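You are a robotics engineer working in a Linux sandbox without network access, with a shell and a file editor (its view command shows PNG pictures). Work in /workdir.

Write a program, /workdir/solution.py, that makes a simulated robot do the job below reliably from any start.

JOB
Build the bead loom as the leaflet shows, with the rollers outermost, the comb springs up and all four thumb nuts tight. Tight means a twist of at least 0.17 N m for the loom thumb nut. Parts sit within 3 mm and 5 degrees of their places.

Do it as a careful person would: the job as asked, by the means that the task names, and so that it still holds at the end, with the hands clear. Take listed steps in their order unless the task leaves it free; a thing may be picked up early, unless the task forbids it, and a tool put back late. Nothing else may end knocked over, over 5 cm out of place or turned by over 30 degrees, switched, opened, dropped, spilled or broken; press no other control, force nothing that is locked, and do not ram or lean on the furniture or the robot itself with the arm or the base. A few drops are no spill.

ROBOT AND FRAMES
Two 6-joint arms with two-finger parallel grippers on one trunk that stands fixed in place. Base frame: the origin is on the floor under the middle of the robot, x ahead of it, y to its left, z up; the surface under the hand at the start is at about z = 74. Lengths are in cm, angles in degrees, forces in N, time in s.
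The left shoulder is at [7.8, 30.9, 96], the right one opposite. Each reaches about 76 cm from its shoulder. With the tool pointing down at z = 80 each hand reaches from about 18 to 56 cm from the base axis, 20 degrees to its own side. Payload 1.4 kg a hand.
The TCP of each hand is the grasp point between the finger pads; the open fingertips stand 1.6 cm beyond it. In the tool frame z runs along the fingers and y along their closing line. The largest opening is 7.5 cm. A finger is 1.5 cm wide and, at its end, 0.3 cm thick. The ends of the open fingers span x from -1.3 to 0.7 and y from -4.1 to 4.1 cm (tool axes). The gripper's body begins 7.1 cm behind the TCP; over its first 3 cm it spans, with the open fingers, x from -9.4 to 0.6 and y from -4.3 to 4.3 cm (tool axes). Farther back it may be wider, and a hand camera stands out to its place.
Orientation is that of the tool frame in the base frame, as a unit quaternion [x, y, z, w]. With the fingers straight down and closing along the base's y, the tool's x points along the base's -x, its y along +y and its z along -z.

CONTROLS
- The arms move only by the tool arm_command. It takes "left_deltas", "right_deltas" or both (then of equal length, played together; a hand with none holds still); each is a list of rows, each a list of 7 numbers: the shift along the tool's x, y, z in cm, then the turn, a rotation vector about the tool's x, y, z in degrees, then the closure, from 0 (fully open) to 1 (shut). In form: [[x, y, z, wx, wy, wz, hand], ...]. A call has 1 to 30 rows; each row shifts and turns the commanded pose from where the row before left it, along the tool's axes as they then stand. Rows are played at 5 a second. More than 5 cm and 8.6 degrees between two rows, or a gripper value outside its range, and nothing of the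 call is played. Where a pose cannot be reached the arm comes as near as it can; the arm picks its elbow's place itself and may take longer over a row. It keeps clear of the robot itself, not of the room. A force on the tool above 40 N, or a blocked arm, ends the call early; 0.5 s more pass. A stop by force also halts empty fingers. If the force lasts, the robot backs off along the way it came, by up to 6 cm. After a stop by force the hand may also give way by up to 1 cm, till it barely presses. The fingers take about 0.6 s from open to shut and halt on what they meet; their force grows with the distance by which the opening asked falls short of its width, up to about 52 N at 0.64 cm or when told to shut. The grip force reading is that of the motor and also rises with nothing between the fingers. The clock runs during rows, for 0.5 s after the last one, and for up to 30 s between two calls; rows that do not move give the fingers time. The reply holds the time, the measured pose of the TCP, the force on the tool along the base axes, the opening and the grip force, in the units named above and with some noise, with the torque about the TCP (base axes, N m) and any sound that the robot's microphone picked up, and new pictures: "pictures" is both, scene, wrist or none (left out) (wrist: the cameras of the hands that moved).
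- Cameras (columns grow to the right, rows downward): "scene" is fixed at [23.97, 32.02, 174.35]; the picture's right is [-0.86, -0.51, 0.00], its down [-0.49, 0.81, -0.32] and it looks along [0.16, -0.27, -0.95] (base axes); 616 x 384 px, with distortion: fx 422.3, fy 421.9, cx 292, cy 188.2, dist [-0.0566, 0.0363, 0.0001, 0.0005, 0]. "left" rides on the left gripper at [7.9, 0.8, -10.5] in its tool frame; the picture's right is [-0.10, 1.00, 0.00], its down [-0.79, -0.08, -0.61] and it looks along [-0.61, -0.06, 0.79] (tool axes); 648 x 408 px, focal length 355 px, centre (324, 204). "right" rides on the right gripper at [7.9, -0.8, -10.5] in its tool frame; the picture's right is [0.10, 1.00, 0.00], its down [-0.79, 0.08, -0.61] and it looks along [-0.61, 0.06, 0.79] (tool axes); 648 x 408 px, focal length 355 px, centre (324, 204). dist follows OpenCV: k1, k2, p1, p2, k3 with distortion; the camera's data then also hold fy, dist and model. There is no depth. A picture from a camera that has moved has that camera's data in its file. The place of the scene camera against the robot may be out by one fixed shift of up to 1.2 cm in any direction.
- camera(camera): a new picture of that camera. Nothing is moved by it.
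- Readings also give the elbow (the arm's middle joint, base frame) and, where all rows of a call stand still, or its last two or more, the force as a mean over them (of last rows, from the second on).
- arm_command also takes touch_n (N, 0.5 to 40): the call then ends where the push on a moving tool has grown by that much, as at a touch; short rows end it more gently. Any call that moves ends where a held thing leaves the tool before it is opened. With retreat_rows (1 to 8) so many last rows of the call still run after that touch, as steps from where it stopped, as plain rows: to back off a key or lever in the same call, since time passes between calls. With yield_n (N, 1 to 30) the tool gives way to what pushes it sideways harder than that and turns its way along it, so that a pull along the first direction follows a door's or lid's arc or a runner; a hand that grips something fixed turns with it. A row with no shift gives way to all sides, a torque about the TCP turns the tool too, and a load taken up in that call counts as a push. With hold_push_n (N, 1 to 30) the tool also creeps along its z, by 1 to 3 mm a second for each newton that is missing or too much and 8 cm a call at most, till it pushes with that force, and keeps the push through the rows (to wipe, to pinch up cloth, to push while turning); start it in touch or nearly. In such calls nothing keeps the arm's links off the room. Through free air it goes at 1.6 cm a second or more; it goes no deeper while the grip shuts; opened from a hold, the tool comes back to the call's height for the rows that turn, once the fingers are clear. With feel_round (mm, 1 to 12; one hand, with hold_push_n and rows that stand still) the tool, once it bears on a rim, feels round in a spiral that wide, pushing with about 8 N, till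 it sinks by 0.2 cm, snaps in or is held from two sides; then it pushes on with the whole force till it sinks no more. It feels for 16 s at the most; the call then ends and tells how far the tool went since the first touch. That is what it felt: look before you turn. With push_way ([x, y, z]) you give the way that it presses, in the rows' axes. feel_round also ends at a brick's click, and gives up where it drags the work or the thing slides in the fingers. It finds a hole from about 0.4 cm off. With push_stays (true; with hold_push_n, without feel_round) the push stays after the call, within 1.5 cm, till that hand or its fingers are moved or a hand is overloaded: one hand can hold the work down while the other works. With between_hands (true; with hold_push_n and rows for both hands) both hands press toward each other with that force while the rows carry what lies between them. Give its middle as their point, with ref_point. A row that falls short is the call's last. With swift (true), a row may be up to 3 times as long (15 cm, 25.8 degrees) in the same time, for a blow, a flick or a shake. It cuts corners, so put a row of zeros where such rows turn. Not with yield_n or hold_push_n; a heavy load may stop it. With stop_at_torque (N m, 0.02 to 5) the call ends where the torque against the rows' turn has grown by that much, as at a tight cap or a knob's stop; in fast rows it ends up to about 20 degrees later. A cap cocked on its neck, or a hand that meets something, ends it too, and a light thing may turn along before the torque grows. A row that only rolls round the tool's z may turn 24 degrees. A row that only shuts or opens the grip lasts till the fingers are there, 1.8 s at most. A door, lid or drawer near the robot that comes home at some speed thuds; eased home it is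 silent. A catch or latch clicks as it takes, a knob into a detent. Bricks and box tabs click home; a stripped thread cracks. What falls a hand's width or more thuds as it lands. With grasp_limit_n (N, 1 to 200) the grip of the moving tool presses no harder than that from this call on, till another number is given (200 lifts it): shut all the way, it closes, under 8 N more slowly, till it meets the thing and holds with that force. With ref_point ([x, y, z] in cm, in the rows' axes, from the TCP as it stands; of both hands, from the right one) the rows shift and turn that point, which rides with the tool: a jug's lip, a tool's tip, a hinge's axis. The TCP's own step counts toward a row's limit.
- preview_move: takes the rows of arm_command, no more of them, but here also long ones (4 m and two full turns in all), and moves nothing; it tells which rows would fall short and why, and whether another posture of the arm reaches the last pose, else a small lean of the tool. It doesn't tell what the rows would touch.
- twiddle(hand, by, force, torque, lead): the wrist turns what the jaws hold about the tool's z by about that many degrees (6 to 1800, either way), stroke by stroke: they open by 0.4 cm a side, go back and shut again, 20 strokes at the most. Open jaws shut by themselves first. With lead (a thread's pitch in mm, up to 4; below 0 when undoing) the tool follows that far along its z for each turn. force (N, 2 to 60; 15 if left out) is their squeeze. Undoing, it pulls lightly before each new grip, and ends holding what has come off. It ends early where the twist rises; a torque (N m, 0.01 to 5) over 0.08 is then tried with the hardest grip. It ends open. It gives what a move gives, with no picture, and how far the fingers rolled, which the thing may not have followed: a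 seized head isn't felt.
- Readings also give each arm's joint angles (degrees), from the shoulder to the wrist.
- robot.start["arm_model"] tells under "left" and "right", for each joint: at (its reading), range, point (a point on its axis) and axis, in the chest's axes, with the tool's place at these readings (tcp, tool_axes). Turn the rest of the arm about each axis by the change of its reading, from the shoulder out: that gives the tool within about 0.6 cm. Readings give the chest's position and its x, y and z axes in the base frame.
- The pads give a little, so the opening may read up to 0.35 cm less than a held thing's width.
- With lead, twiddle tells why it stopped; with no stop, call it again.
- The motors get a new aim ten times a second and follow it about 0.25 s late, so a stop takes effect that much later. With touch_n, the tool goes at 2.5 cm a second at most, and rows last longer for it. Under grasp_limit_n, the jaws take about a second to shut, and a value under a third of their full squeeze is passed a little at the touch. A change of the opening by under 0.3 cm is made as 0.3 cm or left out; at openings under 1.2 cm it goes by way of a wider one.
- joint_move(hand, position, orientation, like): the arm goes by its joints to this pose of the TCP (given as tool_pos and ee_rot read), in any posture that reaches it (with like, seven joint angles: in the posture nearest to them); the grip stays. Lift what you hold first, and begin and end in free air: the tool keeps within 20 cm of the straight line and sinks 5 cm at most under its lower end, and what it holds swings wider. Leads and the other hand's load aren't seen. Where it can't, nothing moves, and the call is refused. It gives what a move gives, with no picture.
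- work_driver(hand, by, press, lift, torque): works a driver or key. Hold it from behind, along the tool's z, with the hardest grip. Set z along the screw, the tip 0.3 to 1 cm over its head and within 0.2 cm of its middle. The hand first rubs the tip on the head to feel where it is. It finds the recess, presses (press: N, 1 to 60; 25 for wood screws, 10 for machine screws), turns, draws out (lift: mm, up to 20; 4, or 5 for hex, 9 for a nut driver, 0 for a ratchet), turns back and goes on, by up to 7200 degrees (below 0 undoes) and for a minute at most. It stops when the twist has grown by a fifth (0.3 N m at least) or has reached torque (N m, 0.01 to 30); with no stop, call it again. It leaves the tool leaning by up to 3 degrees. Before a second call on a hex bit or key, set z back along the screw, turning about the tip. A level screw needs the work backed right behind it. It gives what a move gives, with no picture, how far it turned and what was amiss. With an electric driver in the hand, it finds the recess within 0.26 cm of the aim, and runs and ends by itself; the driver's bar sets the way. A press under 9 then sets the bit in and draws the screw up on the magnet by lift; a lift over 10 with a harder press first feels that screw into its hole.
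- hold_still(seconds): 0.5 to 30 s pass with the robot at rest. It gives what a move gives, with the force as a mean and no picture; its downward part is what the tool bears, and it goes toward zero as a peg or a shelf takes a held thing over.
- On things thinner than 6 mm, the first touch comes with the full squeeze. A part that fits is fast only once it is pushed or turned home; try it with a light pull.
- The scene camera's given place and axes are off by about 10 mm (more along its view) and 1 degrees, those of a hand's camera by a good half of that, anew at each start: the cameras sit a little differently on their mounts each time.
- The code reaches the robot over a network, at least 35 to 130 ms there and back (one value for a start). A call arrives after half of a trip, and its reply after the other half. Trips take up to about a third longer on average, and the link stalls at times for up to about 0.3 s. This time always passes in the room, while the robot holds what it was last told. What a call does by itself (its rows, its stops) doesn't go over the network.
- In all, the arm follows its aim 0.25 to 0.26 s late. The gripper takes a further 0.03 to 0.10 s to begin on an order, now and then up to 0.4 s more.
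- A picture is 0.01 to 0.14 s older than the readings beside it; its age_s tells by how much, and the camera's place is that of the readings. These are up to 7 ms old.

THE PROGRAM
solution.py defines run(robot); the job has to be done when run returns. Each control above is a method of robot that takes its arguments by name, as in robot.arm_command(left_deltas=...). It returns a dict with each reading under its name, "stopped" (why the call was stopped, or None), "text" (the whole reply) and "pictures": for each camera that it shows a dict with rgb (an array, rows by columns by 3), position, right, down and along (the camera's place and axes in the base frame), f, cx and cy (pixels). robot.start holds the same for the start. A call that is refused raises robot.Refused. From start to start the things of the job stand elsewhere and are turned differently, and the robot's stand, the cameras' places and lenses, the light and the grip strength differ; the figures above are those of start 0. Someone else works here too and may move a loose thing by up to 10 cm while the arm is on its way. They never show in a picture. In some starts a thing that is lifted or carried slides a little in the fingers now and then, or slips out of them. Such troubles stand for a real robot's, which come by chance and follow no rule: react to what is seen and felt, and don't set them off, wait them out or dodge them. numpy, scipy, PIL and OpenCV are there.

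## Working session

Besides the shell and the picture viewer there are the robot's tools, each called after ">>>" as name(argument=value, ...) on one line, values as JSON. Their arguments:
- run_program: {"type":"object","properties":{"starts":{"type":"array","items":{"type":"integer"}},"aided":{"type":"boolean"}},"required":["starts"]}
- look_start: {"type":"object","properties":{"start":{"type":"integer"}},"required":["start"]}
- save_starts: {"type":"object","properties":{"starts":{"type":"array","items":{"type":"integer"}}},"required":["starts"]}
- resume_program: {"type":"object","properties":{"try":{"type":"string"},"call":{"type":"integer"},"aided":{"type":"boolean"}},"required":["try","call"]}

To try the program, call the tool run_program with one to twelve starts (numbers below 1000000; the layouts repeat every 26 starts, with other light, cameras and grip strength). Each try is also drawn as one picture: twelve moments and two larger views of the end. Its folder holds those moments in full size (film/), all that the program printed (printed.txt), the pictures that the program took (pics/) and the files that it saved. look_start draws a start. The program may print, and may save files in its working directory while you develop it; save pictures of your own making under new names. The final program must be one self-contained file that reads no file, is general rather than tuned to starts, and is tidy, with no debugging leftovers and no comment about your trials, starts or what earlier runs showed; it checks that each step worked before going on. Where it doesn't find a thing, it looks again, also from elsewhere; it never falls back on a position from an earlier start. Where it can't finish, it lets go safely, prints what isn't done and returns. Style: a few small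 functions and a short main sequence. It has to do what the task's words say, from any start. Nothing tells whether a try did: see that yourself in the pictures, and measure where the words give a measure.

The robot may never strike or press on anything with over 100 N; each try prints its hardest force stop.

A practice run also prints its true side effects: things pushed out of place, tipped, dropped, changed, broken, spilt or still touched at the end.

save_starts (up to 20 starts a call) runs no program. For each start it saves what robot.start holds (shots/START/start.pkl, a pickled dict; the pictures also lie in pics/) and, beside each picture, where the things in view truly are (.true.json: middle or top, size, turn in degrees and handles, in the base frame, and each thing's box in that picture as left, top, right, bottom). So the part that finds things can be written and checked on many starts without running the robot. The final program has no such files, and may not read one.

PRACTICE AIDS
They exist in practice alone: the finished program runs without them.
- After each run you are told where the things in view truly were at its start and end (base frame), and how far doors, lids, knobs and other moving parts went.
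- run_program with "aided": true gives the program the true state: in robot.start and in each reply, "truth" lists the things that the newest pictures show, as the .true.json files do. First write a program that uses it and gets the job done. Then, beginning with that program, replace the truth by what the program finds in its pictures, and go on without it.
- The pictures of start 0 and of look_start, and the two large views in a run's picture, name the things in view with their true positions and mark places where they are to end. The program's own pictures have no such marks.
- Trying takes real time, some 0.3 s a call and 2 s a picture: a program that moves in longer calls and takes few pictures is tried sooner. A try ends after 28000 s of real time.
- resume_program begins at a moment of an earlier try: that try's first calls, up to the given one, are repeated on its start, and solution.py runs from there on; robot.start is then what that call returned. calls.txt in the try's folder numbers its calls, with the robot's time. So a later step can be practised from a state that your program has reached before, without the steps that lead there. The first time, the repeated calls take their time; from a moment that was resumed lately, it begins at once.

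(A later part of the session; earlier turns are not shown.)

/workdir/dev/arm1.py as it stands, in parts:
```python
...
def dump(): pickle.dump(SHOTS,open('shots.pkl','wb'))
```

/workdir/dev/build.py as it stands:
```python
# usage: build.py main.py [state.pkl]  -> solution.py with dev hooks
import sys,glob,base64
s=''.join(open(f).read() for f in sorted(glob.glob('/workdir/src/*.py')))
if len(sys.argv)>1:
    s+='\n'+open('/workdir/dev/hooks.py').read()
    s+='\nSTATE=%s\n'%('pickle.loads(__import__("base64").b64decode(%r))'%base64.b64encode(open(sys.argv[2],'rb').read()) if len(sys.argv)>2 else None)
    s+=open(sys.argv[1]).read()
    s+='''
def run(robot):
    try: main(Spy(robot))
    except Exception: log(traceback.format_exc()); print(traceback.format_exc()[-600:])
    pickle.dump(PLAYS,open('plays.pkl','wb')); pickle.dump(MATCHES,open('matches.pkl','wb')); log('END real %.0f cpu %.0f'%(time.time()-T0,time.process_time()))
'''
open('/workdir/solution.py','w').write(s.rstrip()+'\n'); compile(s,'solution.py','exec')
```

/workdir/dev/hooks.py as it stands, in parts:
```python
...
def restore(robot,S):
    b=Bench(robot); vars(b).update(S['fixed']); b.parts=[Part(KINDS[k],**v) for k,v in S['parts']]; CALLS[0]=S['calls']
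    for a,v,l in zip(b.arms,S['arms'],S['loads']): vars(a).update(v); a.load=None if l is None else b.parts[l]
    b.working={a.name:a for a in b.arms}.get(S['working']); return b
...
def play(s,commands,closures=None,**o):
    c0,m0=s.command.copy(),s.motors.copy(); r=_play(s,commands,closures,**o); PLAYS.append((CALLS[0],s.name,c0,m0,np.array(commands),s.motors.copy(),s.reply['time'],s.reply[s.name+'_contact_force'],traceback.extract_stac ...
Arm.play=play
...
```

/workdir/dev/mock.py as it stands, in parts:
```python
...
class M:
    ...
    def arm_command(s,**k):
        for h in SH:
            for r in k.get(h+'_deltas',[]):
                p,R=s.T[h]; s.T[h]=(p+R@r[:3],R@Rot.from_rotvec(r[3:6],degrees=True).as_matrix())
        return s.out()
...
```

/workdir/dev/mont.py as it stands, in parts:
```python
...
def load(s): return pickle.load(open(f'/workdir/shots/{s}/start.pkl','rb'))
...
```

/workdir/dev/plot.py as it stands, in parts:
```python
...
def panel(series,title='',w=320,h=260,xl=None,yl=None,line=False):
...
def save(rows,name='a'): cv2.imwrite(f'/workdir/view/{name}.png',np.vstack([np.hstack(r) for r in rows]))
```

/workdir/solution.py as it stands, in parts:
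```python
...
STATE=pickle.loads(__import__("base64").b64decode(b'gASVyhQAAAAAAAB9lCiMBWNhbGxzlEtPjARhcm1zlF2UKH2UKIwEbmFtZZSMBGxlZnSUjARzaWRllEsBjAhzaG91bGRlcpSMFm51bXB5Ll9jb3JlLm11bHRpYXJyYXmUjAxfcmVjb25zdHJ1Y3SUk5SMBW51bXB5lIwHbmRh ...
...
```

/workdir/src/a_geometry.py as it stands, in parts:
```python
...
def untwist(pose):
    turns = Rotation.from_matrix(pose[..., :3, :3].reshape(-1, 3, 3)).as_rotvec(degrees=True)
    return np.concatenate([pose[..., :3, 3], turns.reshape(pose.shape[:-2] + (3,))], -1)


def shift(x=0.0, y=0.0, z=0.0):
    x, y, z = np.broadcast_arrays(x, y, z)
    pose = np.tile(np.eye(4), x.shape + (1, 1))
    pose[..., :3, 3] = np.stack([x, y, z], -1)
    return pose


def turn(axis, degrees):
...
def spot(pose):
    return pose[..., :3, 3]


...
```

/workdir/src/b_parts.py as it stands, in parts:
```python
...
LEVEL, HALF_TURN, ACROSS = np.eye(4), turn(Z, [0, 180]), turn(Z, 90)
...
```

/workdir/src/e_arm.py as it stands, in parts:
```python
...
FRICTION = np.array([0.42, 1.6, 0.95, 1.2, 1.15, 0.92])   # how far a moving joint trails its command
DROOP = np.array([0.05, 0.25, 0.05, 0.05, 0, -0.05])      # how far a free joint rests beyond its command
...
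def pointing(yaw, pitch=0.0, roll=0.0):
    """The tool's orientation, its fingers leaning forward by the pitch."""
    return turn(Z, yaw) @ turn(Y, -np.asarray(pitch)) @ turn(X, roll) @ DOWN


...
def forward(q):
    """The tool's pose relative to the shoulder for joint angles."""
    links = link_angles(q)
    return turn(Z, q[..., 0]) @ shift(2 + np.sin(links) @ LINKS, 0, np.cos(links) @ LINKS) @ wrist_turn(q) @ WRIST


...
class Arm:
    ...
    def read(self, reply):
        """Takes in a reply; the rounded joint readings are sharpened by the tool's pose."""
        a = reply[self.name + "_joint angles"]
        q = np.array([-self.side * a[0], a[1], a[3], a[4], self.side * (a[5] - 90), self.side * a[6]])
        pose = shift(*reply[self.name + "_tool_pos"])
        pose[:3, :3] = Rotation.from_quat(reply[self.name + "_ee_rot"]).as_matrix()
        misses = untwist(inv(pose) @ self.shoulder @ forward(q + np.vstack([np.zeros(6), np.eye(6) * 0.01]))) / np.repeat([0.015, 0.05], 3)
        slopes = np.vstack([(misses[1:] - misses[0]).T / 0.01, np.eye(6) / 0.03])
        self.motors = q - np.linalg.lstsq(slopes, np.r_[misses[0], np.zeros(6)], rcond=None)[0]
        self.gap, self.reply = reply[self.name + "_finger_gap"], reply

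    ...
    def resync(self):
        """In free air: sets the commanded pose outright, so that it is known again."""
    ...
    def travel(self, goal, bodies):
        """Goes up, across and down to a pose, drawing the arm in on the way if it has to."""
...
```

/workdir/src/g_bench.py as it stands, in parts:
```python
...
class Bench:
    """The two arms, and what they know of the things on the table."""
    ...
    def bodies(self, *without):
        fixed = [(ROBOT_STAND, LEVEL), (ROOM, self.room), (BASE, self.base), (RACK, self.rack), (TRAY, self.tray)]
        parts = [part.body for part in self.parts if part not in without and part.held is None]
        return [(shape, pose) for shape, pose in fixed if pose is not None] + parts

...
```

View /workdir/view/a.png

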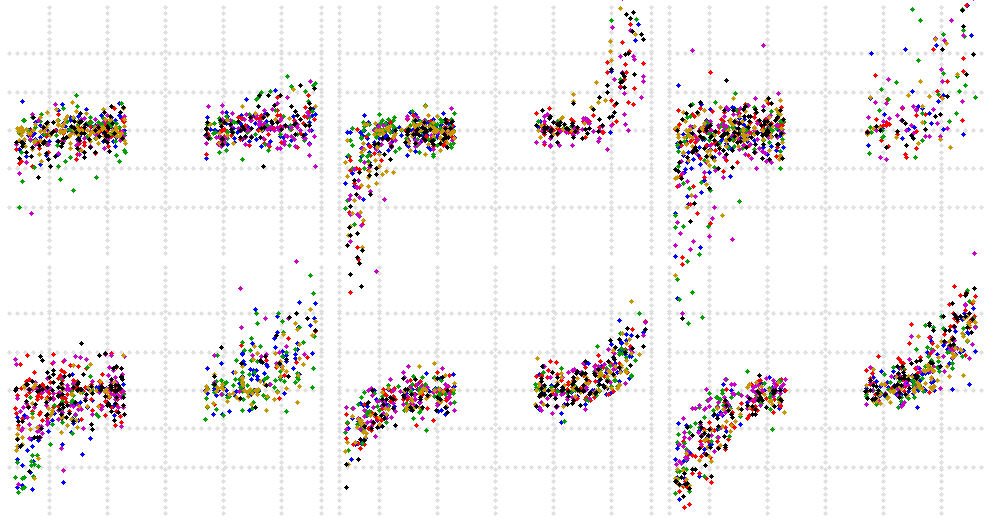

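```bash
cd /workdir; cat > /tmp/t.py <<'E'
exec(open('/workdir/dev/lib.py').read())
P=pickle.load(open('runs/013_start13/plays.pkl','rb'))
for n,name,c0,m0,cs,m1,t,f,who in P[:34]:
    print(n,who[:6].ljust(6),len(cs),'push',cs[-1]-m0,'moved',m1-m0,'lag',cs[-1]-m1)
E
python3 /tmp/t.py
```

```text
81 follow 30 push [ -40.58    7.92  -15.43    7.41   -0.86 -104.85] moved [ -40.31    6.78  -16.51    9.32   -0.71 -104.22] lag [-0.27  1.14  1.09 -1.91 -0.15 -0.63]
82 look   1 push [-0.27  0.71  0.52 -0.77 -0.15 -0.5 ] moved [ 0.    0.    0.01 -0.6  -0.02 -0.  ] lag [-0.28  0.71  0.51 -0.17 -0.13 -0.5 ]
83 follow 6 push [ 0.1   1.92  2.88 -4.01 -1.36 -1.35] moved [ 0.09  0.19  2.3  -3.21 -0.3  -0.38] lag [ 0.02  1.73  0.58 -0.8  -1.06 -0.97]
84 look   1 push [ 0.02  0.71  0.52 -0.77 -0.69 -0.5 ] moved [ 0.01  0.    0.   -0.1  -0.01 -0.  ] lag [ 0.01  0.71  0.52 -0.67 -0.68 -0.5 ]
85 creep  2 push [ 0.01  1.64  0.52 -1.55 -0.68 -0.5 ] moved [-0.01  0.01  0.01 -0.68  0.02  0.  ] lag [ 0.01  1.62  0.51 -0.87 -0.7  -0.5 ]
86 creep  2 push [ 0.01  2.41  0.51 -1.01 -0.69 -0.5 ] moved [ 0.08  0.67  0.16 -0.53  0.01 -0.02] lag [-0.07  1.74  0.34 -0.48 -0.7  -0.48]
87 creep  2 push [-0.07  1.91  0.34  1.   -0.99 -0.48] moved [-0.09  0.54 -0.08  0.39 -0.03  0.02] lag [ 0.02  1.38  0.42  0.61 -0.96 -0.5 ]
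88 creep  2 push [ 0.02 -1.57  0.42  0.61 -0.69 -0.5 ] moved [ 0.11 -0.15  0.18 -0.21  0.01 -0.03] lag [-0.08 -1.43  0.24  0.82 -0.7  -0.47]
89 creep  2 push [-0.08 -1.69  0.24  0.67 -0.99 -0.47] moved [-0.09  0.04 -0.06  0.02 -0.01  0.03] lag [ 0.   -1.73  0.3   0.65 -0.99 -0.5 ]
90 creep  2 push [ 0.   -1.99  0.3   0.91 -0.69 -0.5 ] moved [ 0.01 -0.03 -0.03  0.29  0.    0.02] lag [-0.01 -1.96  0.33  0.62 -0.69 -0.52]
91 main   5 push [-0.01 -1.96  0.33  0.62 -0.69 -0.52] moved [-0.03 -0.07  4.01 -4.79  0.21 -0.72] lag [ 0.02 -1.89 -3.69  5.41 -0.9   0.21]
92 main   3 push [-0.05 -0.25 -0.05 -0.05  0.    0.05] moved [-0.   -0.02 -0.    0.01  0.    0.  ] lag [-0.05 -0.23 -0.05 -0.06 -0.    0.05]
93 main   6 push [ 0.01 -3.07 -4.04  7.13  0.   -0.01] moved [ 0.02 -0.9  -2.43  5.27  0.01 -0.01] lag [-0.   -2.18 -1.61  1.86 -0.01 -0.01]
95 look   1 push [-0.04 -0.27 -0.07 -0.55  0.    0.04] moved [-0.02  0.    0.03 -0.06 -0.01  0.01] lag [-0.02 -0.27 -0.1  -0.49  0.01  0.04]
96 follow 4 push [ 0.54  1.66 -2.76  0.03 -1.44 -0.86] moved [ 0.17  0.18 -1.21  0.19 -0.29 -0.2 ] lag [ 0.37  1.48 -1.55 -0.17 -1.16 -0.67]
97 look   1 push [ 0.2   0.71 -0.62 -0.17 -0.69 -0.5 ] moved [ 0.04 -0.03  0.   -0.08 -0.02 -0.01] lag [ 0.16  0.74 -0.62 -0.09 -0.67 -0.49]
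98 creep  2 push [ 0.46  1.16 -0.62 -1.83  0.92  1.01] moved [ 0.02  0.05 -0.1  -0.61  0.3   0.41] lag [ 0.44  1.11 -0.52 -1.22  0.62  0.6 ]
99 creep  2 push [ 0.68  1.42 -0.52 -1.63  0.62  0.6 ] moved [ 0.03  0.18 -0.01 -0.33  0.02  0.02] lag [ 0.66  1.23 -0.51 -1.29  0.59  0.58]
100 creep  2 push [ 0.9   1.42 -0.51 -1.45  0.92  0.83] moved [ 0.48  0.02  0.01 -0.38  0.01  0.05] lag [ 0.42  1.4  -0.51 -1.06  0.91  0.78]
101 creep  2 push [-0.41  1.56 -0.51  0.98 -1.02  0.6 ] moved [-0.31  0.08 -0.01  0.18 -0.23  0.09] lag [-0.1   1.48 -0.5   0.79 -0.79  0.51]
102 creep  2 push [-0.1   0.71 -0.5   0.94 -0.92  0.51] moved [ 0.07  0.07 -0.02  0.19 -0.08  0.02] lag [-0.17  0.64 -0.48  0.74 -0.84  0.49]
103 main   5 push [-0.17  0.64 -0.48  0.74 -0.84  0.49] moved [-0.96  0.85 -0.15 -0.98  1.85  1.71] lag [ 0.79 -0.21 -0.32  1.73 -2.69 -1.22]
104 main   3 push [ 0.79 -0.21 -0.32  1.73 -2.69 -1.22] moved [-0.01  0.   -0.01 -0.01 -0.    0.  ] lag [ 0.8  -0.22 -0.31  1.73 -2.68 -1.23]
105 main   6 push [ 0.01 -2.62 -4.71  7.33  0.   -0.01] moved [-0.11 -0.03 -0.29  2.11 -1.18 -0.02] lag [ 0.12 -2.59 -4.41  5.22  1.18  0.  ]
107 look   1 push [-0.08 -0.23 -0.14  0.04 -0.01  0.04] moved [ 0.01  0.01 -0.    0.01  0.02 -0.  ] lag [-0.09 -0.24 -0.14  0.03 -0.02  0.04]
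108 follow 4 push [ 0.96 -2.46 -0.11 -1.38 -1.66 -2.21] moved [ 0.39 -0.46  0.1  -0.83 -0.52 -1.42] lag [ 0.57 -2.   -0.21 -0.55 -1.13 -0.79]
109 look   1 push [ 0.2  -1.21 -0.21 -0.55 -0.69 -0.5 ] moved [ 0.   -0.03 -0.1   0.01  0.01 -0.17] lag [ 0.2  -1.18 -0.11 -0.56 -0.7  -0.34]
110 creep  2 push [ 0.2  -1.18 -0.11  0.91 -0.69  1.15] moved [-0.   -0.03 -0.03  0.27 -0.02  0.5 ] lag [ 0.21 -1.15 -0.08  0.64 -0.67  0.66]
111 main   5 push [ 0.21 -1.15 -0.08  0.64 -0.67  0.66] moved [-0.88  0.04  1.05 -2.26  1.29  1.92] lag [ 1.09 -1.19 -1.13  2.89 -1.97 -1.26]
112 main   3 push [ 1.09 -1.19 -1.13  2.89 -1.97 -1.26] moved [-0.02  0.01 -0.01 -0.02  0.02  0.01] lag [ 1.11 -1.2  -1.12  2.91 -1.99 -1.27]
113 main   6 push [ 0.02 -2.64 -4.69  7.34  0.   -0.02] moved [-0.18 -0.01 -0.22  1.58 -0.66 -0.04] lag [ 0.19 -2.63 -4.47  5.76  0.66  0.03]
115 look   1 push [-0.1  -0.26 -0.06 -0.05 -0.06  0.06] moved [-0.   -0.03  0.09 -0.09  0.   -0.  ] lag [-0.1  -0.23 -0.15  0.04 -0.07  0.06]
116 follow 4 push [ 1.63 -2.   -1.67  1.83 -1.87 -3.03] moved [ 1.1   0.   -0.41  0.9  -0.68 -2.1 ] lag [ 0.53 -2.01 -1.27  0.94 -1.18 -0.93]
117 look   1 push [ 0.2  -1.21 -0.62  0.67 -0.69 -0.5 ] moved [-0.01 -0.01  0.02  0.02  0.06 -0.06] lag [ 0.22 -1.2  -0.64  0.65 -0.75 -0.44]
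```

```bash
cd /workdir; sed -i "s/traceback.extract_stack()\[-2\].name)); return r/traceback.extract_stack()[-2].name,{k:v for k,v in s.reply.items() if k not in('pictures','text','truth')})); return r/" dev/hooks.py
cat > dev/m4.py <<'E'
def main(robot):
    b=restore(robot,STATE); arm=b.working; part=arm.load; kind=part.kind
    for seat in (1,0):
        goal=shift(z=4)@b.base@kind.seats[seat]@(turn(Z,180) if seat==0 else LEVEL)@inv(part.held)
        if seat==0: goal=shift(*spot(goal))@pointing(-37,25)
        arm.travel(goal,b.bodies())
        for i in range(3): arm.play([arm.command])
        arm.play([arm.motors-DROOP]*2)
        for j in (1,2,3):
            for sg in (1,-1):
                c=arm.motors-DROOP; arm.play([c]*2); c=arm.motors-DROOP
                for x in np.arange(.5,1.8,.12):
                    cc=c.copy(); cc[j]+=sg*x*FRICTION[j]
                    if j==3: cc[[0,4,5]]+=sg*x*FRICTION[[0,4,5]]
                    arm.play([cc]*3)
E
python3 dev/build.py dev/m4.py runs/012_start13/state0079.pkl
```

```text
(no output)
```

>>> resume_program(try="012_start13", call=79)

```text
start 13: the program ran to its end; ended at 361 s after 155 calls; force stops 0; side effects: loom cheek is still touched; picture: runs/014_start13/film.png
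truly, at the start (base frame, cm): loom base middle [43.8, 10.6, 75.1], turned -90.0 degrees; loom cheek middle [39.4, 44.5, 78.5], turned -124.0 degrees; saddle cap middle [57.9, 25.0, 74.7], turned -88.0 degrees; loom cheek middle [43.9, 41.4, 78.5], turned 56.0 degrees; saddle cap middle [57.0, 15.7, 74.7], turned -92.0 degrees; loom cheek middle [48.5, 38.4, 78.5], turned -124.0 degrees; saddle cap middle [57.3, 5.6, 74.7], turned -90.0 degrees; loom cheek middle [53.0, 35.3, 78.5], turned -124.0 degrees; saddle cap middle [57.8, -4.7, 74.7], turned -84.0 degrees; warp roller middle [31.1, -12.0, 75.2], turned 179.0 degrees; comb bar middle [35.9, -34.3, 75.2], turned 165.0 degrees; warp roller middle [59.5, -25.6, 75.2], turned -82.0 degrees; comb bar middle [45.9, -33.9, 75.2], turned 52.0 degrees; loom thumb nut middle [63.3, -16.2, 74.7], turned -138.0 degrees; loom thumb nut middle [49.0, -22.5, 74.7], turned -140.0 degrees; loom thumb nut middle [54.0, -11.5, 74.7], turned -102.0 degrees
truly, at the end (base frame, cm): loom base middle [43.8, 10.6, 75.1], turned -90.0 degrees; loom cheek middle [49.0, -2.2, 82.4], turned 140.0 degrees; saddle cap middle [57.9, 25.0, 74.7], turned -88.0 degrees; loom cheek middle [43.9, 41.4, 78.5], turned 56.0 degrees; loom cheek middle [48.5, 38.4, 78.5], turned -124.0 degrees; loom cheek middle [53.0, 35.3, 78.5], turned -124.0 degrees; saddle cap middle [57.8, -4.7, 74.7], turned -84.0 degrees; warp roller middle [31.1, -12.0, 75.2], turned 179.0 degrees; comb bar middle [35.9, -34.3, 75.2], turned 165.0 degrees; warp roller middle [59.5, -25.6, 75.2], turned -82.0 degrees; comb bar middle [45.9, -33.9, 75.2], turned 52.0 degrees; loom thumb nut middle [63.3, -16.2, 74.7], turned -138.0 degrees; loom thumb nut middle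 [49.0, -22.5, 74.7], turned -140.0 degrees; loom thumb nut middle [54.0, -11.5, 74.7], turned -102.0 degrees; loom thumb nut middle [53.6, -32.2, 74.7], turned 70.0 degrees; roller cradle middle [38.8, -20.4, 75.0], turned -90.0 degrees
```

```bash
cd /workdir; cat > /tmp/t.py <<'E'
exec(open('/workdir/dev/lib.py').read())
P=pickle.load(open('runs/014_start13/plays.pkl','rb'))
print(P[1][-1])
for n,name,c0,m0,cs,m1,t,f,who,r in P[:54]:
    print(n,'mv',m1-m0,'lag',cs[-1]-m1,r['left_joint angles'],r['chest position'],r['chest axes'][0][1:])
E
python3 /tmp/t.py; tail -1 runs/014_start13/log.txt
```

```text
{'stopped': None, 'time': 185.7, 'left_tool_pos': [48.23, 23.48, 84.26], 'left_ee_rot': [0.679, 0.733, -0.012, -0.029], 'left_contact_force': [1.0, 1.0, -0.1], 'left_mean force': [0.6, -0.09, 0.48], 'left_wrist_torque': [0.03, 0.04, -0.01], 'left_finger_gap': 1.32, 'left_grasp_force': 58.5, 'left_joint angles': [14.5, 46.0, 0.0, 72.0, 65.6, 90.4, -71.1], 'left_elbow': [26.3, 24.7, 114.3], 'right_tool_pos': [29.89, -40.95, 102.12], 'right_ee_rot': [0.208, 0.973, -0.017, 0.097], 'right_contact_force': [-0.3, 0.3, -1.0], 'right_mean force': [-0.72, 0.42, -0.65], 'right_wrist_torque': [0.02, -0.08, 0.01], 'right_finger_gap': 7.48, 'right_grasp_force': 0.1, 'right_joint angles': [-24.8, -2.1, 0.0, 96.4, 74.5, 89.5, -0.6], 'right_elbow': [6.9, -30.39, 122.41], "left joints allow a turn about the tool's z of": [40.0, -200.0], 'chest position': [0.01, -0.0, 96.0], 'chest axes': [[1.0, 0.0, 0.0], [0.0, 1.0, 0.0], [0.0, 0.0, 1.0]]}
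81 mv [ -40.31    6.38  -17.13   10.19   -0.74 -104.11] lag [-0.27  1.2   1.02 -1.76 -0.11 -0.74] [14.5, 46.0, 0.0, 71.8, 66.5, 90.4, -71.1] [0.01, -0.0, 96.0] [0.0, 0.0]
82 mv [ 0.    0.01  0.22 -0.89  0.01  0.  ] lag [-0.27  1.19  0.8  -0.87 -0.12 -0.74] [14.5, 46.0, 0.0, 72.0, 65.6, 90.4, -71.1] [0.01, -0.0, 96.0] [0.0, 0.0]
83 mv [-0.01 -0.02  0.09 -0.09 -0.    0.  ] lag [-0.26  1.21  0.71 -0.78 -0.12 -0.75] [14.5, 46.0, 0.0, 72.1, 65.5, 90.4, -71.1] [0.01, -0.0, 96.0] [0.0, 0.0]
84 mv [-0.    0.01  0.01  0.   -0.    0.  ] lag [-0.26  1.2   0.7  -0.78 -0.12 -0.75] [14.5, 46.0, 0.0, 72.1, 65.5, 90.4, -71.1] [0.01, -0.0, 96.0] [0.0, 0.0]
85 mv [ 0.06 -0.01 -0.01  0.   -0.05  0.08] lag [-0.11 -0.24 -0.04 -0.05  0.05 -0.03] [14.5, 46.0, 0.0, 72.1, 65.5, 90.3, -71.0] [0.01, -0.0, 96.0] [0.0, 0.0]
86 mv [ 0.06  0.    0.01  0.   -0.02 -0.06] lag [-0.11 -0.25 -0.06 -0.05  0.02  0.11] [14.4, 46.0, 0.0, 72.1, 65.5, 90.3, -71.1] [0.01, -0.0, 96.0] [0.0, 0.0]
87 mv [-0.09  0.02  0.01 -0.01  0.08  0.07] lag [ 0.04  0.53 -0.06 -0.04 -0.08 -0.02] [14.5, 46.0, 0.0, 72.1, 65.5, 90.4, -71.0] [0.01, -0.0, 96.0] [0.0, 0.0]
88 mv [ 0.06  0.01 -0.02  0.09 -0.02  0.  ] lag [-0.02  0.71 -0.04 -0.13 -0.06 -0.03] [14.4, 46.0, 0.0, 72.1, 65.6, 90.4, -71.0] [0.01, -0.0, 96.0] [0.0, 0.0]
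89 mv [ 0.02  0.01 -0.   -0.01  0.01 -0.01] lag [-0.04  0.89 -0.04 -0.13 -0.06 -0.02] [14.4, 46.0, 0.0, 72.1, 65.6, 90.4, -71.0] [0.01, -0.0, 96.0] [0.0, 0.0]
90 mv [-0.    0.05  0.01 -0.06  0.    0.01] lag [-0.04  1.03 -0.05 -0.06 -0.07 -0.02] [14.4, 46.1, 0.0, 72.1, 65.5, 90.4, -71.0] [0.01, -0.0, 96.0] [0.0, 0.0]
91 mv [ 0.    0.03 -0.09  0.08  0.02  0.  ] lag [-0.04  1.2   0.04 -0.14 -0.09 -0.03] [14.4, 46.1, 0.0, 72.0, 65.6, 90.4, -71.0] [0.01, -0.0, 96.0] [0.0, 0.0]
92 mv [-0.08 -0.01  0.07 -0.03  0.   -0.  ] lag [ 0.04  1.4  -0.03 -0.12 -0.09 -0.02] [14.5, 46.1, 0.0, 72.1, 65.6, 90.4, -71.0] [0.01, -0.0, 96.0] [0.0, 0.0]
93 mv [-0.01  0.    0.03 -0.07 -0.    0.01] lag [ 0.05  1.59 -0.06 -0.05 -0.09 -0.03] [14.5, 46.1, 0.0, 72.1, 65.5, 90.4, -71.0] [0.01, -0.0, 96.0] [0.0, 0.0]
94 mv [ 0.08  0.51 -0.09  0.12  0.02 -0.02] lag [-0.02  1.27  0.03 -0.17 -0.11 -0.01] [14.4, 46.6, 0.0, 72.0, 65.6, 90.4, -71.0] [0.01, -0.0, 96.0] [0.0, 0.0]
95 mv [-0.06 -0.01  0.07 -0.03  0.01  0.01] lag [ 0.03  1.47 -0.04 -0.13 -0.12 -0.02] [14.5, 46.6, 0.0, 72.1, 65.6, 90.4, -71.0] [0.01, -0.0, 96.0] [0.0, 0.0]
96 mv [ 0.01 -0.02  0.09 -0.09  0.   -0.  ] lag [ 0.03  1.69 -0.13 -0.05 -0.12 -0.02] [14.5, 46.6, 0.0, 72.2, 65.5, 90.4, -71.0] [0.01, -0.0, 96.0] [0.0, 0.0]
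97 mv [-0.01  0.55 -0.06  0.12 -0.06  0.  ] lag [ 0.04  1.33 -0.08 -0.16 -0.06 -0.02] [14.5, 47.1, 0.0, 72.1, 65.6, 90.4, -71.0] [0.01, -0.0, 96.0] [0.0, 0.0]
98 mv [ 0.03 -0.03 -0.01 -0.02 -0.05 -0.01] lag [-0.08 -0.22 -0.04 -0.03  0.05  0.06] [14.5, 47.1, 0.0, 72.1, 65.6, 90.3, -71.0] [0.01, -0.0, 96.0] [0.0, 0.0]
99 mv [-0.02 -0.05  0.02  0.    0.06  0.01] lag [-0.03 -1.   -0.07 -0.05 -0.06  0.04] [14.5, 47.0, 0.0, 72.1, 65.6, 90.4, -71.0] [0.01, -0.0, 96.0] [0.0, 0.0]
100 mv [-0.03  0.04 -0.05  0.07 -0.01  0.01] lag [-0.   -1.23 -0.02 -0.12 -0.05  0.04] [14.5, 47.1, 0.0, 72.1, 65.7, 90.4, -71.0] [0.01, -0.0, 96.0] [0.0, 0.0]
101 mv [ 0.1  -0.06  0.02 -0.07 -0.1  -0.01] lag [-0.1  -1.36 -0.04 -0.05  0.04  0.05] [14.4, 47.0, 0.0, 72.1, 65.6, 90.3, -71.0] [0.01, -0.0, 96.0] [0.0, 0.0]
102 mv [-0.11 -0.04  0.07 -0.11  0.12  0.01] lag [ 0.   -1.52 -0.12  0.06 -0.08  0.04] [14.5, 47.0, 0.0, 72.2, 65.5, 90.4, -71.0] [0.01, -0.0, 96.0] [0.0, 0.0]
103 mv [ 0.01 -0.01 -0.    0.01  0.   -0.  ] lag [-0.   -1.7  -0.12  0.05 -0.09  0.04] [14.5, 47.0, 0.0, 72.2, 65.5, 90.4, -71.0] [0.01, -0.0, 96.0] [0.0, 0.0]
104 mv [-0.   -0.07  0.01 -0.03 -0.03 -0.02] lag [ 0.   -1.82 -0.13  0.08 -0.06  0.06] [14.5, 46.9, 0.0, 72.2, 65.5, 90.4, -71.0] [0.01, -0.0, 96.0] [0.0, 0.0]
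105 mv [-0.01 -0.02 -0.    0.01 -0.    0.  ] lag [ 0.01 -2.   -0.13  0.07 -0.06  0.06] [14.5, 46.9, 0.0, 72.2, 65.5, 90.4, -71.0] [0.01, -0.0, 96.0] [0.0, 0.0]
106 mv [-0.   -0.02  0.    0.01  0.    0.  ] lag [ 0.01 -2.17 -0.13  0.06 -0.06  0.06] [14.5, 46.9, 0.0, 72.2, 65.5, 90.4, -71.0] [0.01, -0.0, 96.0] [0.0, 0.0]
107 mv [ 0.02  0.02 -0.11  0.19 -0.01 -0.01] lag [-0.01 -2.39 -0.02 -0.13 -0.05  0.07] [14.5, 46.9, 0.0, 72.1, 65.7, 90.4, -71.0] [0.01, -0.0, 96.0] [0.0, 0.0]
108 mv [-0.02 -0.21  0.1  -0.19  0.01  0.05] lag [ 0.01 -2.36 -0.11  0.07 -0.06  0.02] [14.5, 46.7, 0.0, 72.2, 65.5, 90.4, -71.0] [0.01, -0.0, 96.0] [0.0, 0.0]
109 mv [ 0.    0.01 -0.06  0.03 -0.    0.  ] lag [ 0.01 -2.57 -0.05  0.03 -0.06  0.01] [14.5, 46.7, 0.0, 72.1, 65.5, 90.4, -71.0] [0.01, -0.0, 96.0] [0.0, 0.0]
110 mv [-0.07  0.02  0.01 -0.01  0.01 -0.03] lag [ 0.02 -0.27 -0.06 -0.04 -0.01  0.08] [14.6, 46.7, 0.0, 72.1, 65.5, 90.4, -71.0] [0.01, -0.0, 96.0] [0.0, 0.0]
111 mv [ 0.01  0.01 -0.01  0.1  -0.01 -0.01] lag [-0.06 -0.26  0.43 -0.15  0.01  0.06] [14.6, 46.7, 0.0, 72.1, 65.6, 90.4, -71.0] [0.01, -0.0, 96.0] [0.0, 0.0]
112 mv [ 0.05 -0.03  0.09 -0.11  0.   -0.01] lag [-0.1  -0.23  0.46 -0.03  0.01  0.06] [14.5, 46.7, 0.0, 72.2, 65.5, 90.4, -71.0] [0.01, -0.0, 96.0] [0.0, 0.0]
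113 mv [-0.06 -0.    0.01  0.01  0.01  0.02] lag [-0.04 -0.22  0.57 -0.04  0.    0.05] [14.6, 46.7, 0.0, 72.2, 65.5, 90.4, -71.0] [0.01, -0.0, 96.0] [0.0, 0.0]
114 mv [-0.    0.02 -0.02  0.09 -0.01 -0.01] lag [-0.04 -0.24  0.7  -0.13  0.01  0.05] [14.6, 46.7, 0.0, 72.2, 65.6, 90.4, -71.0] [0.01, -0.0, 96.0] [0.0, 0.0]
115 mv [-0.01 -0.01  0.03 -0.05 -0.    0.01] lag [-0.03 -0.23  0.78 -0.07  0.02  0.05] [14.6, 46.7, 0.0, 72.2, 65.5, 90.4, -71.0] [0.01, -0.0, 96.0] [0.0, 0.0]
116 mv [-0.   -0.02  0.08 -0.03  0.02  0.  ] lag [-0.03 -0.21  0.82 -0.04 -0.01  0.04] [14.6, 46.7, 0.0, 72.3, 65.5, 90.4, -71.0] [0.01, -0.0, 96.0] [0.0, 0.0]
117 mv [ 0.01  0.01  0.18 -0.01  0.01 -0.01] lag [-0.04 -0.22  0.75 -0.04 -0.02  0.05] [14.6, 46.7, 0.0, 72.5, 65.5, 90.4, -71.0] [0.01, -0.0, 96.0] [0.0, 0.0]
118 mv [-0.01 -0.    0.01  0.01 -0.    0.01] lag [-0.03 -0.22  0.85 -0.05 -0.01  0.05] [14.6, 46.7, 0.0, 72.5, 65.5, 90.4, -71.0] [0.01, -0.0, 96.0] [0.0, 0.0]
119 mv [-0.01 -0.01  0.2   0.01  0.    0.  ] lag [-0.03 -0.21  0.77 -0.06 -0.01  0.04] [14.6, 46.7, 0.0, 72.7, 65.5, 90.4, -71.0] [0.01, -0.0, 96.0] [0.0, 0.0]
120 mv [ 0.04  0.   -0.01  0.07 -0.03 -0.01] lag [-0.06 -0.21  0.89 -0.12  0.02  0.06] [14.6, 46.7, 0.0, 72.7, 65.6, 90.4, -71.0] [0.01, -0.0, 96.0] [0.0, 0.0]
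121 mv [ 0.    0.01  0.01  0.02  0.02 -0.  ] lag [-0.07 -0.22  0.99 -0.14 -0.    0.06] [14.6, 46.7, 0.0, 72.7, 65.6, 90.4, -71.0] [0.01, -0.0, 96.0] [0.0, 0.0]
122 mv [-0.03  0.03 -0.08 -0.    0.01  0.01] lag [-0.02 -0.28  0.03 -0.05 -0.01  0.04] [14.6, 46.7, 0.0, 72.6, 65.6, 90.4, -71.0] [0.01, -0.0, 96.0] [0.0, 0.0]
123 mv [ 0.02 -0.01  0.01 -0.09 -0.01 -0.  ] lag [-0.07 -0.24 -0.53  0.04  0.01  0.05] [14.6, 46.7, 0.0, 72.6, 65.5, 90.4, -71.0] [0.01, -0.0, 96.0] [0.0, 0.0]
124 mv [ 0.01 -0.   -0.03  0.06  0.   -0.01] lag [-0.08 -0.23 -0.61 -0.03  0.    0.06] [14.6, 46.7, 0.0, 72.6, 65.6, 90.4, -71.0] [0.01, -0.0, 96.0] [0.0, 0.0]
125 mv [-0.01  0.06 -0.09  0.03 -0.    0.01] lag [-0.06 -0.29 -0.64 -0.06  0.01  0.05] [14.6, 46.8, 0.0, 72.5, 65.6, 90.4, -71.0] [0.01, -0.0, 96.0] [0.0, 0.0]
126 mv [-0.01 -0.01 -0.01 -0.   -0.    0.  ] lag [-0.06 -0.29 -0.74 -0.06  0.01  0.05] [14.6, 46.8, 0.0, 72.5, 65.6, 90.4, -71.0] [0.01, -0.0, 96.0] [0.0, 0.0]
127 mv [ 0.01  0.01 -0.4  -0.01  0.01 -0.  ] lag [-0.06 -0.3  -0.46 -0.05 -0.    0.05] [14.6, 46.8, 0.0, 72.1, 65.6, 90.4, -71.0] [0.01, -0.0, 96.0] [0.0, 0.0]
128 mv [-0.01  0.02 -0.09  0.09 -0.01  0.  ] lag [-0.06 -0.32 -0.48 -0.14  0.    0.05] [14.6, 46.8, 0.0, 72.0, 65.7, 90.4, -71.0] [0.01, -0.0, 96.0] [0.0, 0.0]
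129 mv [ 0.   -0.01  0.   -0.09 -0.01  0.  ] lag [-0.06 -0.31 -0.6  -0.05  0.01  0.05] [14.6, 46.8, 0.0, 72.0, 65.6, 90.4, -71.0] [0.01, -0.0, 96.0] [0.0, 0.0]
130 mv [ 0.    0.   -0.01 -0.    0.   -0.  ] lag [-0.06 -0.31 -0.71 -0.05  0.01  0.05] [14.6, 46.8, 0.0, 72.0, 65.6, 90.4, -71.0] [0.01, -0.0, 96.0] [0.0, 0.0]
131 mv [-0.    0.01 -0.1   0.09 -0.08  0.  ] lag [-0.06 -0.33 -0.72 -0.14  0.09  0.05] [14.6, 46.8, 0.0, 71.9, 65.7, 90.3, -71.0] [0.01, -0.0, 96.0] [0.0, 0.0]
132 mv [ 0.01 -0.   -0.38 -0.06  0.02  0.  ] lag [-0.06 -0.32 -0.46 -0.07  0.07  0.05] [14.6, 46.8, 0.0, 71.5, 65.6, 90.3, -71.0] [0.01, -0.0, 96.0] [0.0, 0.0]
133 mv [ 0.02 -0.01 -0.    0.    0.01 -0.01] lag [-0.08 -0.31 -0.57 -0.07  0.07  0.06] [14.6, 46.8, 0.0, 71.5, 65.6, 90.3, -71.0] [0.01, -0.0, 96.0] [0.0, 0.0]
134 mv [-0.01  0.01  0.   -0.01 -0.    0.  ] lag [-0.04 -0.26 -0.05 -0.04  0.    0.05] [14.6, 46.8, 0.0, 71.5, 65.6, 90.3, -71.0] [0.01, -0.0, 96.0] [0.0, 0.0]
[234 361s] END real 374 cpu 2
```

```bash
cd /workdir; cat > /tmp/t.py <<'E'
exec(open('/workdir/dev/lib.py').read())
P=pickle.load(open('runs/014_start13/plays.pkl','rb'))
for n,name,c0,m0,cs,m1,t,f,who,r in P[2:28]:
    print(n,r['left_joint angles'],r['left_tool_pos'],r['left_ee_rot'],'|',r['right_joint angles'],r['right_tool_pos'])
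E
python3 /tmp/t.py
```

```text
83 [14.5, 46.0, 0.0, 72.1, 65.5, 90.4, -71.1] [48.22, 23.47, 84.25] [0.679, 0.733, -0.012, -0.029] | [-24.8, -2.1, 0.0, 96.4, 74.5, 89.5, -0.6] [29.9, -40.95, 102.13]
84 [14.5, 46.0, 0.0, 72.1, 65.5, 90.4, -71.1] [48.21, 23.47, 84.24] [0.679, 0.733, -0.012, -0.029] | [-24.8, -2.1, 0.0, 96.4, 74.5, 89.5, -0.6] [29.9, -40.96, 102.13]
85 [14.5, 46.0, 0.0, 72.1, 65.5, 90.3, -71.0] [48.22, 23.52, 84.25] [0.679, 0.734, -0.012, -0.029] | [-24.9, -2.1, 0.0, 96.3, 74.5, 89.5, -0.6] [29.9, -40.96, 102.14]
86 [14.4, 46.0, 0.0, 72.1, 65.5, 90.3, -71.1] [48.21, 23.54, 84.24] [0.678, 0.734, -0.012, -0.029] | [-24.9, -2.1, 0.0, 96.3, 74.5, 89.5, -0.6] [29.9, -40.96, 102.15]
87 [14.5, 46.0, 0.0, 72.1, 65.5, 90.4, -71.0] [48.2, 23.51, 84.22] [0.679, 0.734, -0.012, -0.029] | [-24.9, -2.1, 0.0, 96.3, 74.5, 89.5, -0.6] [29.91, -40.97, 102.15]
88 [14.4, 46.0, 0.0, 72.1, 65.6, 90.4, -71.0] [48.19, 23.54, 84.22] [0.678, 0.734, -0.013, -0.03] | [-24.9, -2.1, 0.0, 96.3, 74.5, 89.5, -0.6] [29.91, -40.97, 102.16]
89 [14.4, 46.0, 0.0, 72.1, 65.6, 90.4, -71.0] [48.2, 23.56, 84.21] [0.678, 0.734, -0.013, -0.03] | [-24.9, -2.1, 0.0, 96.3, 74.5, 89.5, -0.6] [29.92, -40.97, 102.17]
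90 [14.4, 46.1, 0.0, 72.1, 65.5, 90.4, -71.0] [48.19, 23.56, 84.19] [0.678, 0.734, -0.013, -0.03] | [-24.9, -2.1, 0.0, 96.3, 74.5, 89.5, -0.6] [29.92, -40.97, 102.17]
91 [14.4, 46.1, 0.0, 72.0, 65.6, 90.4, -71.0] [48.19, 23.57, 84.19] [0.678, 0.734, -0.012, -0.03] | [-24.9, -2.1, 0.0, 96.2, 74.5, 89.5, -0.6] [29.94, -40.98, 102.19]
92 [14.5, 46.1, 0.0, 72.1, 65.6, 90.4, -71.0] [48.17, 23.52, 84.17] [0.679, 0.734, -0.012, -0.03] | [-24.9, -2.1, 0.0, 96.2, 74.5, 89.5, -0.6] [29.95, -40.98, 102.2]
93 [14.5, 46.1, 0.0, 72.1, 65.5, 90.4, -71.0] [48.17, 23.5, 84.16] [0.679, 0.734, -0.012, -0.03] | [-24.9, -2.1, 0.0, 96.2, 74.5, 89.5, -0.6] [29.95, -40.98, 102.2]
94 [14.4, 46.6, 0.0, 72.0, 65.6, 90.4, -71.0] [48.08, 23.59, 83.84] [0.679, 0.734, -0.014, -0.035] | [-24.9, -2.1, 0.0, 96.2, 74.5, 89.5, -0.6] [29.95, -40.99, 102.21]
95 [14.5, 46.6, 0.0, 72.1, 65.6, 90.4, -71.0] [48.07, 23.56, 83.82] [0.679, 0.734, -0.014, -0.035] | [-24.9, -2.1, 0.0, 96.2, 74.5, 89.5, -0.6] [29.96, -40.99, 102.21]
96 [14.5, 46.6, 0.0, 72.2, 65.5, 90.4, -71.0] [48.06, 23.57, 83.81] [0.679, 0.734, -0.014, -0.035] | [-24.9, -2.1, 0.0, 96.2, 74.5, 89.5, -0.6] [29.96, -40.99, 102.22]
97 [14.5, 47.1, 0.0, 72.1, 65.6, 90.4, -71.0] [47.91, 23.58, 83.43] [0.678, 0.733, -0.018, -0.039] | [-24.9, -2.1, 0.0, 96.2, 74.5, 89.5, -0.6] [29.96, -40.99, 102.23]
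98 [14.5, 47.1, 0.0, 72.1, 65.6, 90.3, -71.0] [47.92, 23.6, 83.45] [0.678, 0.733, -0.017, -0.038] | [-24.9, -2.1, 0.0, 96.1, 74.5, 89.5, -0.6] [29.96, -40.99, 102.23]
99 [14.5, 47.0, 0.0, 72.1, 65.6, 90.4, -71.0] [47.92, 23.59, 83.47] [0.678, 0.733, -0.017, -0.038] | [-24.9, -2.1, 0.0, 96.1, 74.5, 89.5, -0.6] [29.97, -41.0, 102.23]
100 [14.5, 47.1, 0.0, 72.1, 65.7, 90.4, -71.0] [47.91, 23.56, 83.48] [0.678, 0.733, -0.017, -0.038] | [-24.9, -2.1, 0.0, 96.1, 74.5, 89.5, -0.5] [29.97, -41.0, 102.24]
101 [14.4, 47.0, 0.0, 72.1, 65.6, 90.3, -71.0] [47.96, 23.6, 83.5] [0.678, 0.734, -0.018, -0.038] | [-24.9, -2.1, 0.0, 96.1, 74.5, 89.5, -0.5] [29.95, -40.99, 102.25]
102 [14.5, 47.0, 0.0, 72.2, 65.5, 90.4, -71.0] [47.97, 23.55, 83.51] [0.678, 0.733, -0.016, -0.038] | [-24.9, -2.1, 0.0, 96.1, 74.5, 89.5, -0.5] [29.95, -40.99, 102.25]
103 [14.5, 47.0, 0.0, 72.2, 65.5, 90.4, -71.0] [47.97, 23.56, 83.52] [0.678, 0.733, -0.016, -0.038] | [-24.9, -2.1, 0.0, 96.1, 74.5, 89.5, -0.5] [29.96, -41.0, 102.25]
104 [14.5, 46.9, 0.0, 72.2, 65.5, 90.4, -71.0] [47.98, 23.55, 83.54] [0.679, 0.733, -0.016, -0.036] | [-24.9, -2.1, 0.0, 96.1, 74.5, 89.5, -0.5] [29.96, -41.0, 102.26]
105 [14.5, 46.9, 0.0, 72.2, 65.5, 90.4, -71.0] [47.98, 23.54, 83.56] [0.679, 0.733, -0.016, -0.036] | [-24.9, -2.1, 0.0, 96.1, 74.5, 89.5, -0.5] [29.96, -41.0, 102.26]
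106 [14.5, 46.9, 0.0, 72.2, 65.5, 90.4, -71.0] [47.97, 23.54, 83.58] [0.679, 0.733, -0.016, -0.036] | [-24.9, -2.1, 0.0, 96.1, 74.5, 89.5, -0.5] [29.96, -41.0, 102.27]
107 [14.5, 46.9, 0.0, 72.1, 65.7, 90.4, -71.0] [47.97, 23.56, 83.61] [0.679, 0.733, -0.017, -0.037] | [-24.9, -2.1, 0.0, 96.0, 74.5, 89.6, -0.5] [29.96, -41.0, 102.27]
108 [14.5, 46.7, 0.0, 72.2, 65.5, 90.4, -71.0] [48.03, 23.51, 83.72] [0.678, 0.734, -0.015, -0.035] | [-24.9, -2.1, 0.0, 96.0, 74.5, 89.6, -0.5] [29.97, -41.0, 102.28]
```

```bash
cd /workdir; cat > /tmp/t.py <<'E'
exec(open('/workdir/dev/lib.py').read()); exec(open('/workdir/dev/plot.py').read())
P=pickle.load(open('runs/014_start13/plays.pkl','rb'))
h=[i for i,p in enumerate(P) if p[8]=='follow']; print(h)
rows=[]
for a,b in ((h[0]+1,h[1]),(h[-1]+1,len(P))):
    C=np.array([p[4][-1] for p in P[a:b]]);M=np.array([p[5] for p in P[a:b]]); n=np.arange(len(C))
    rows+=[[panel([(n,C[:,j]-M[3,j]),(n,M[:,j]-M[3,j])],'j%d'%(j+1),400,220,line=True) for j in js] for js in ((0,1,2),(3,4,5))]
save(rows)
E
python3 /tmp/t.py
```

```text
[0, 77]
```

View /workdir/view/a.png

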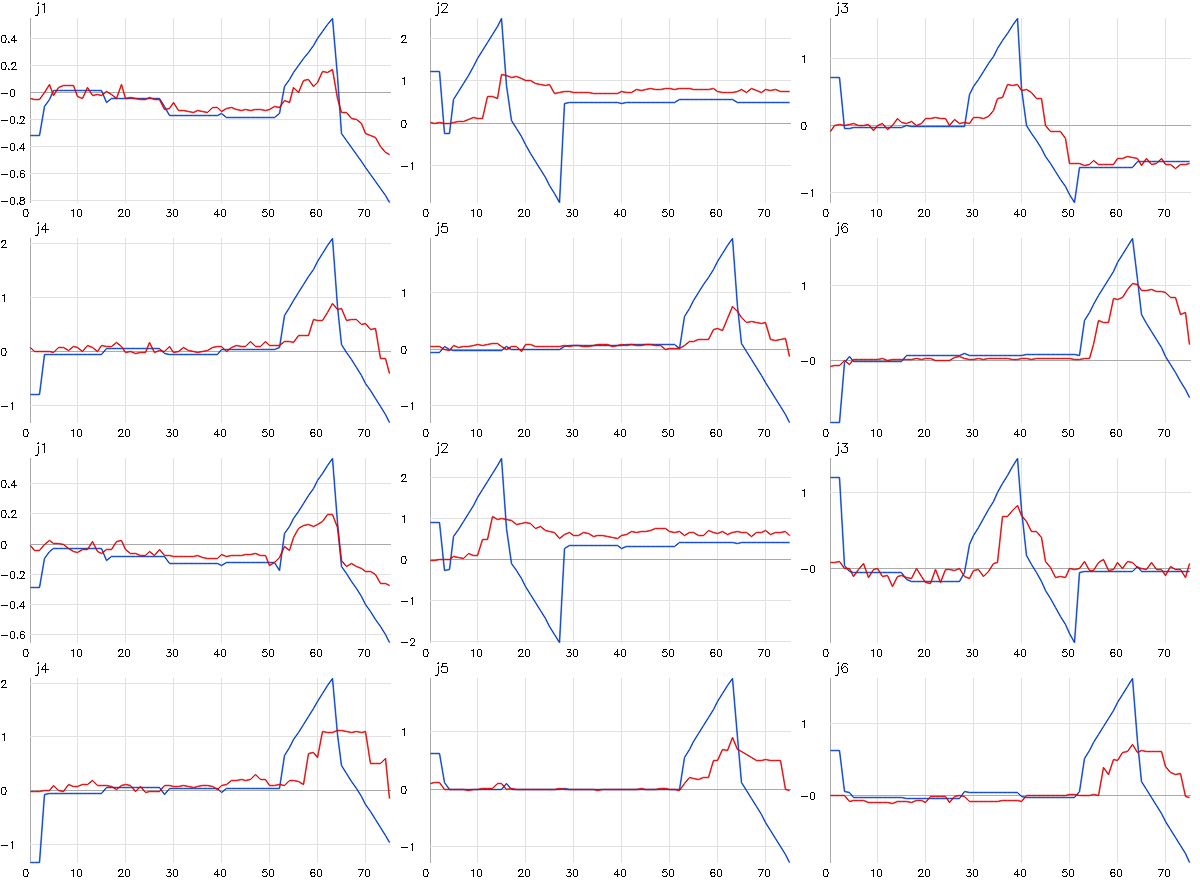

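```bash
cd /workdir; sed -i 's|/ np.repeat(\[0.015, 0.05\], 3)|/ np.repeat([0.008, 0.035], 3)|' src/e_arm.py; cat > dev/m5.py <<'E'
def main(robot):
    b=Bench(robot); rng=np.random.default_rng(1); out=[]
    for a in b.arms: a.resync()
    def both(cmds):
        rows={}
        for a,cs in zip(b.arms,cmds):
            path=np.vstack([a.command,cs]); st=untwist(inv(forward(path[:-1]))@forward(path[1:])); rows[a.name+'_deltas']=[[*map(float,s),0.] for s in st]; a.command=path[-1]
        r=robot.arm_command(**rows)
        for a in b.arms: a.read(r)
    for pi,(r,pitch,yaw) in enumerate([(38,0,50),(50,25,0),(58,48,-20)]):
        for a in b.arms:
            h=-12*a.side; a.travel(shift(6+r*np.cos(np.radians(h)),30*a.side+r*np.sin(np.radians(h)),86)@pointing(h+yaw*a.side,pitch),[])
        both([[a.command]*3 for a in b.arms])
        for i in range(56):
            mask=np.array([[1,0,0,1,1,1],[1,0,1,0,1,1],[1,0,0,1,1,1],[0,1,0,0,0,0]][i%4]); cm=[];rec=[]
            for a in b.arms:
                if i==0: a.home=a.motors.copy()
                amp=mask*rng.uniform([.5,1.8,1.3,1.2,1.2,1.0],[1.8,4.2,3,3.6,3.6,3])*np.where(rng.normal(0,.6,6)+a.home-a.motors>0,1,-1)
                c=a.motors-DROOP; cm.append([c+amp,c]); rec.append((pi,a.name,amp,a.motors.copy()))
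            both(cm); out+=[r+(a.motors.copy(),) for r,a in zip(rec,b.arms)]
    pickle.dump(out,open('pulse.pkl','wb'))
E
python3 dev/build.py dev/m5.py
```

```text
(no output)
```

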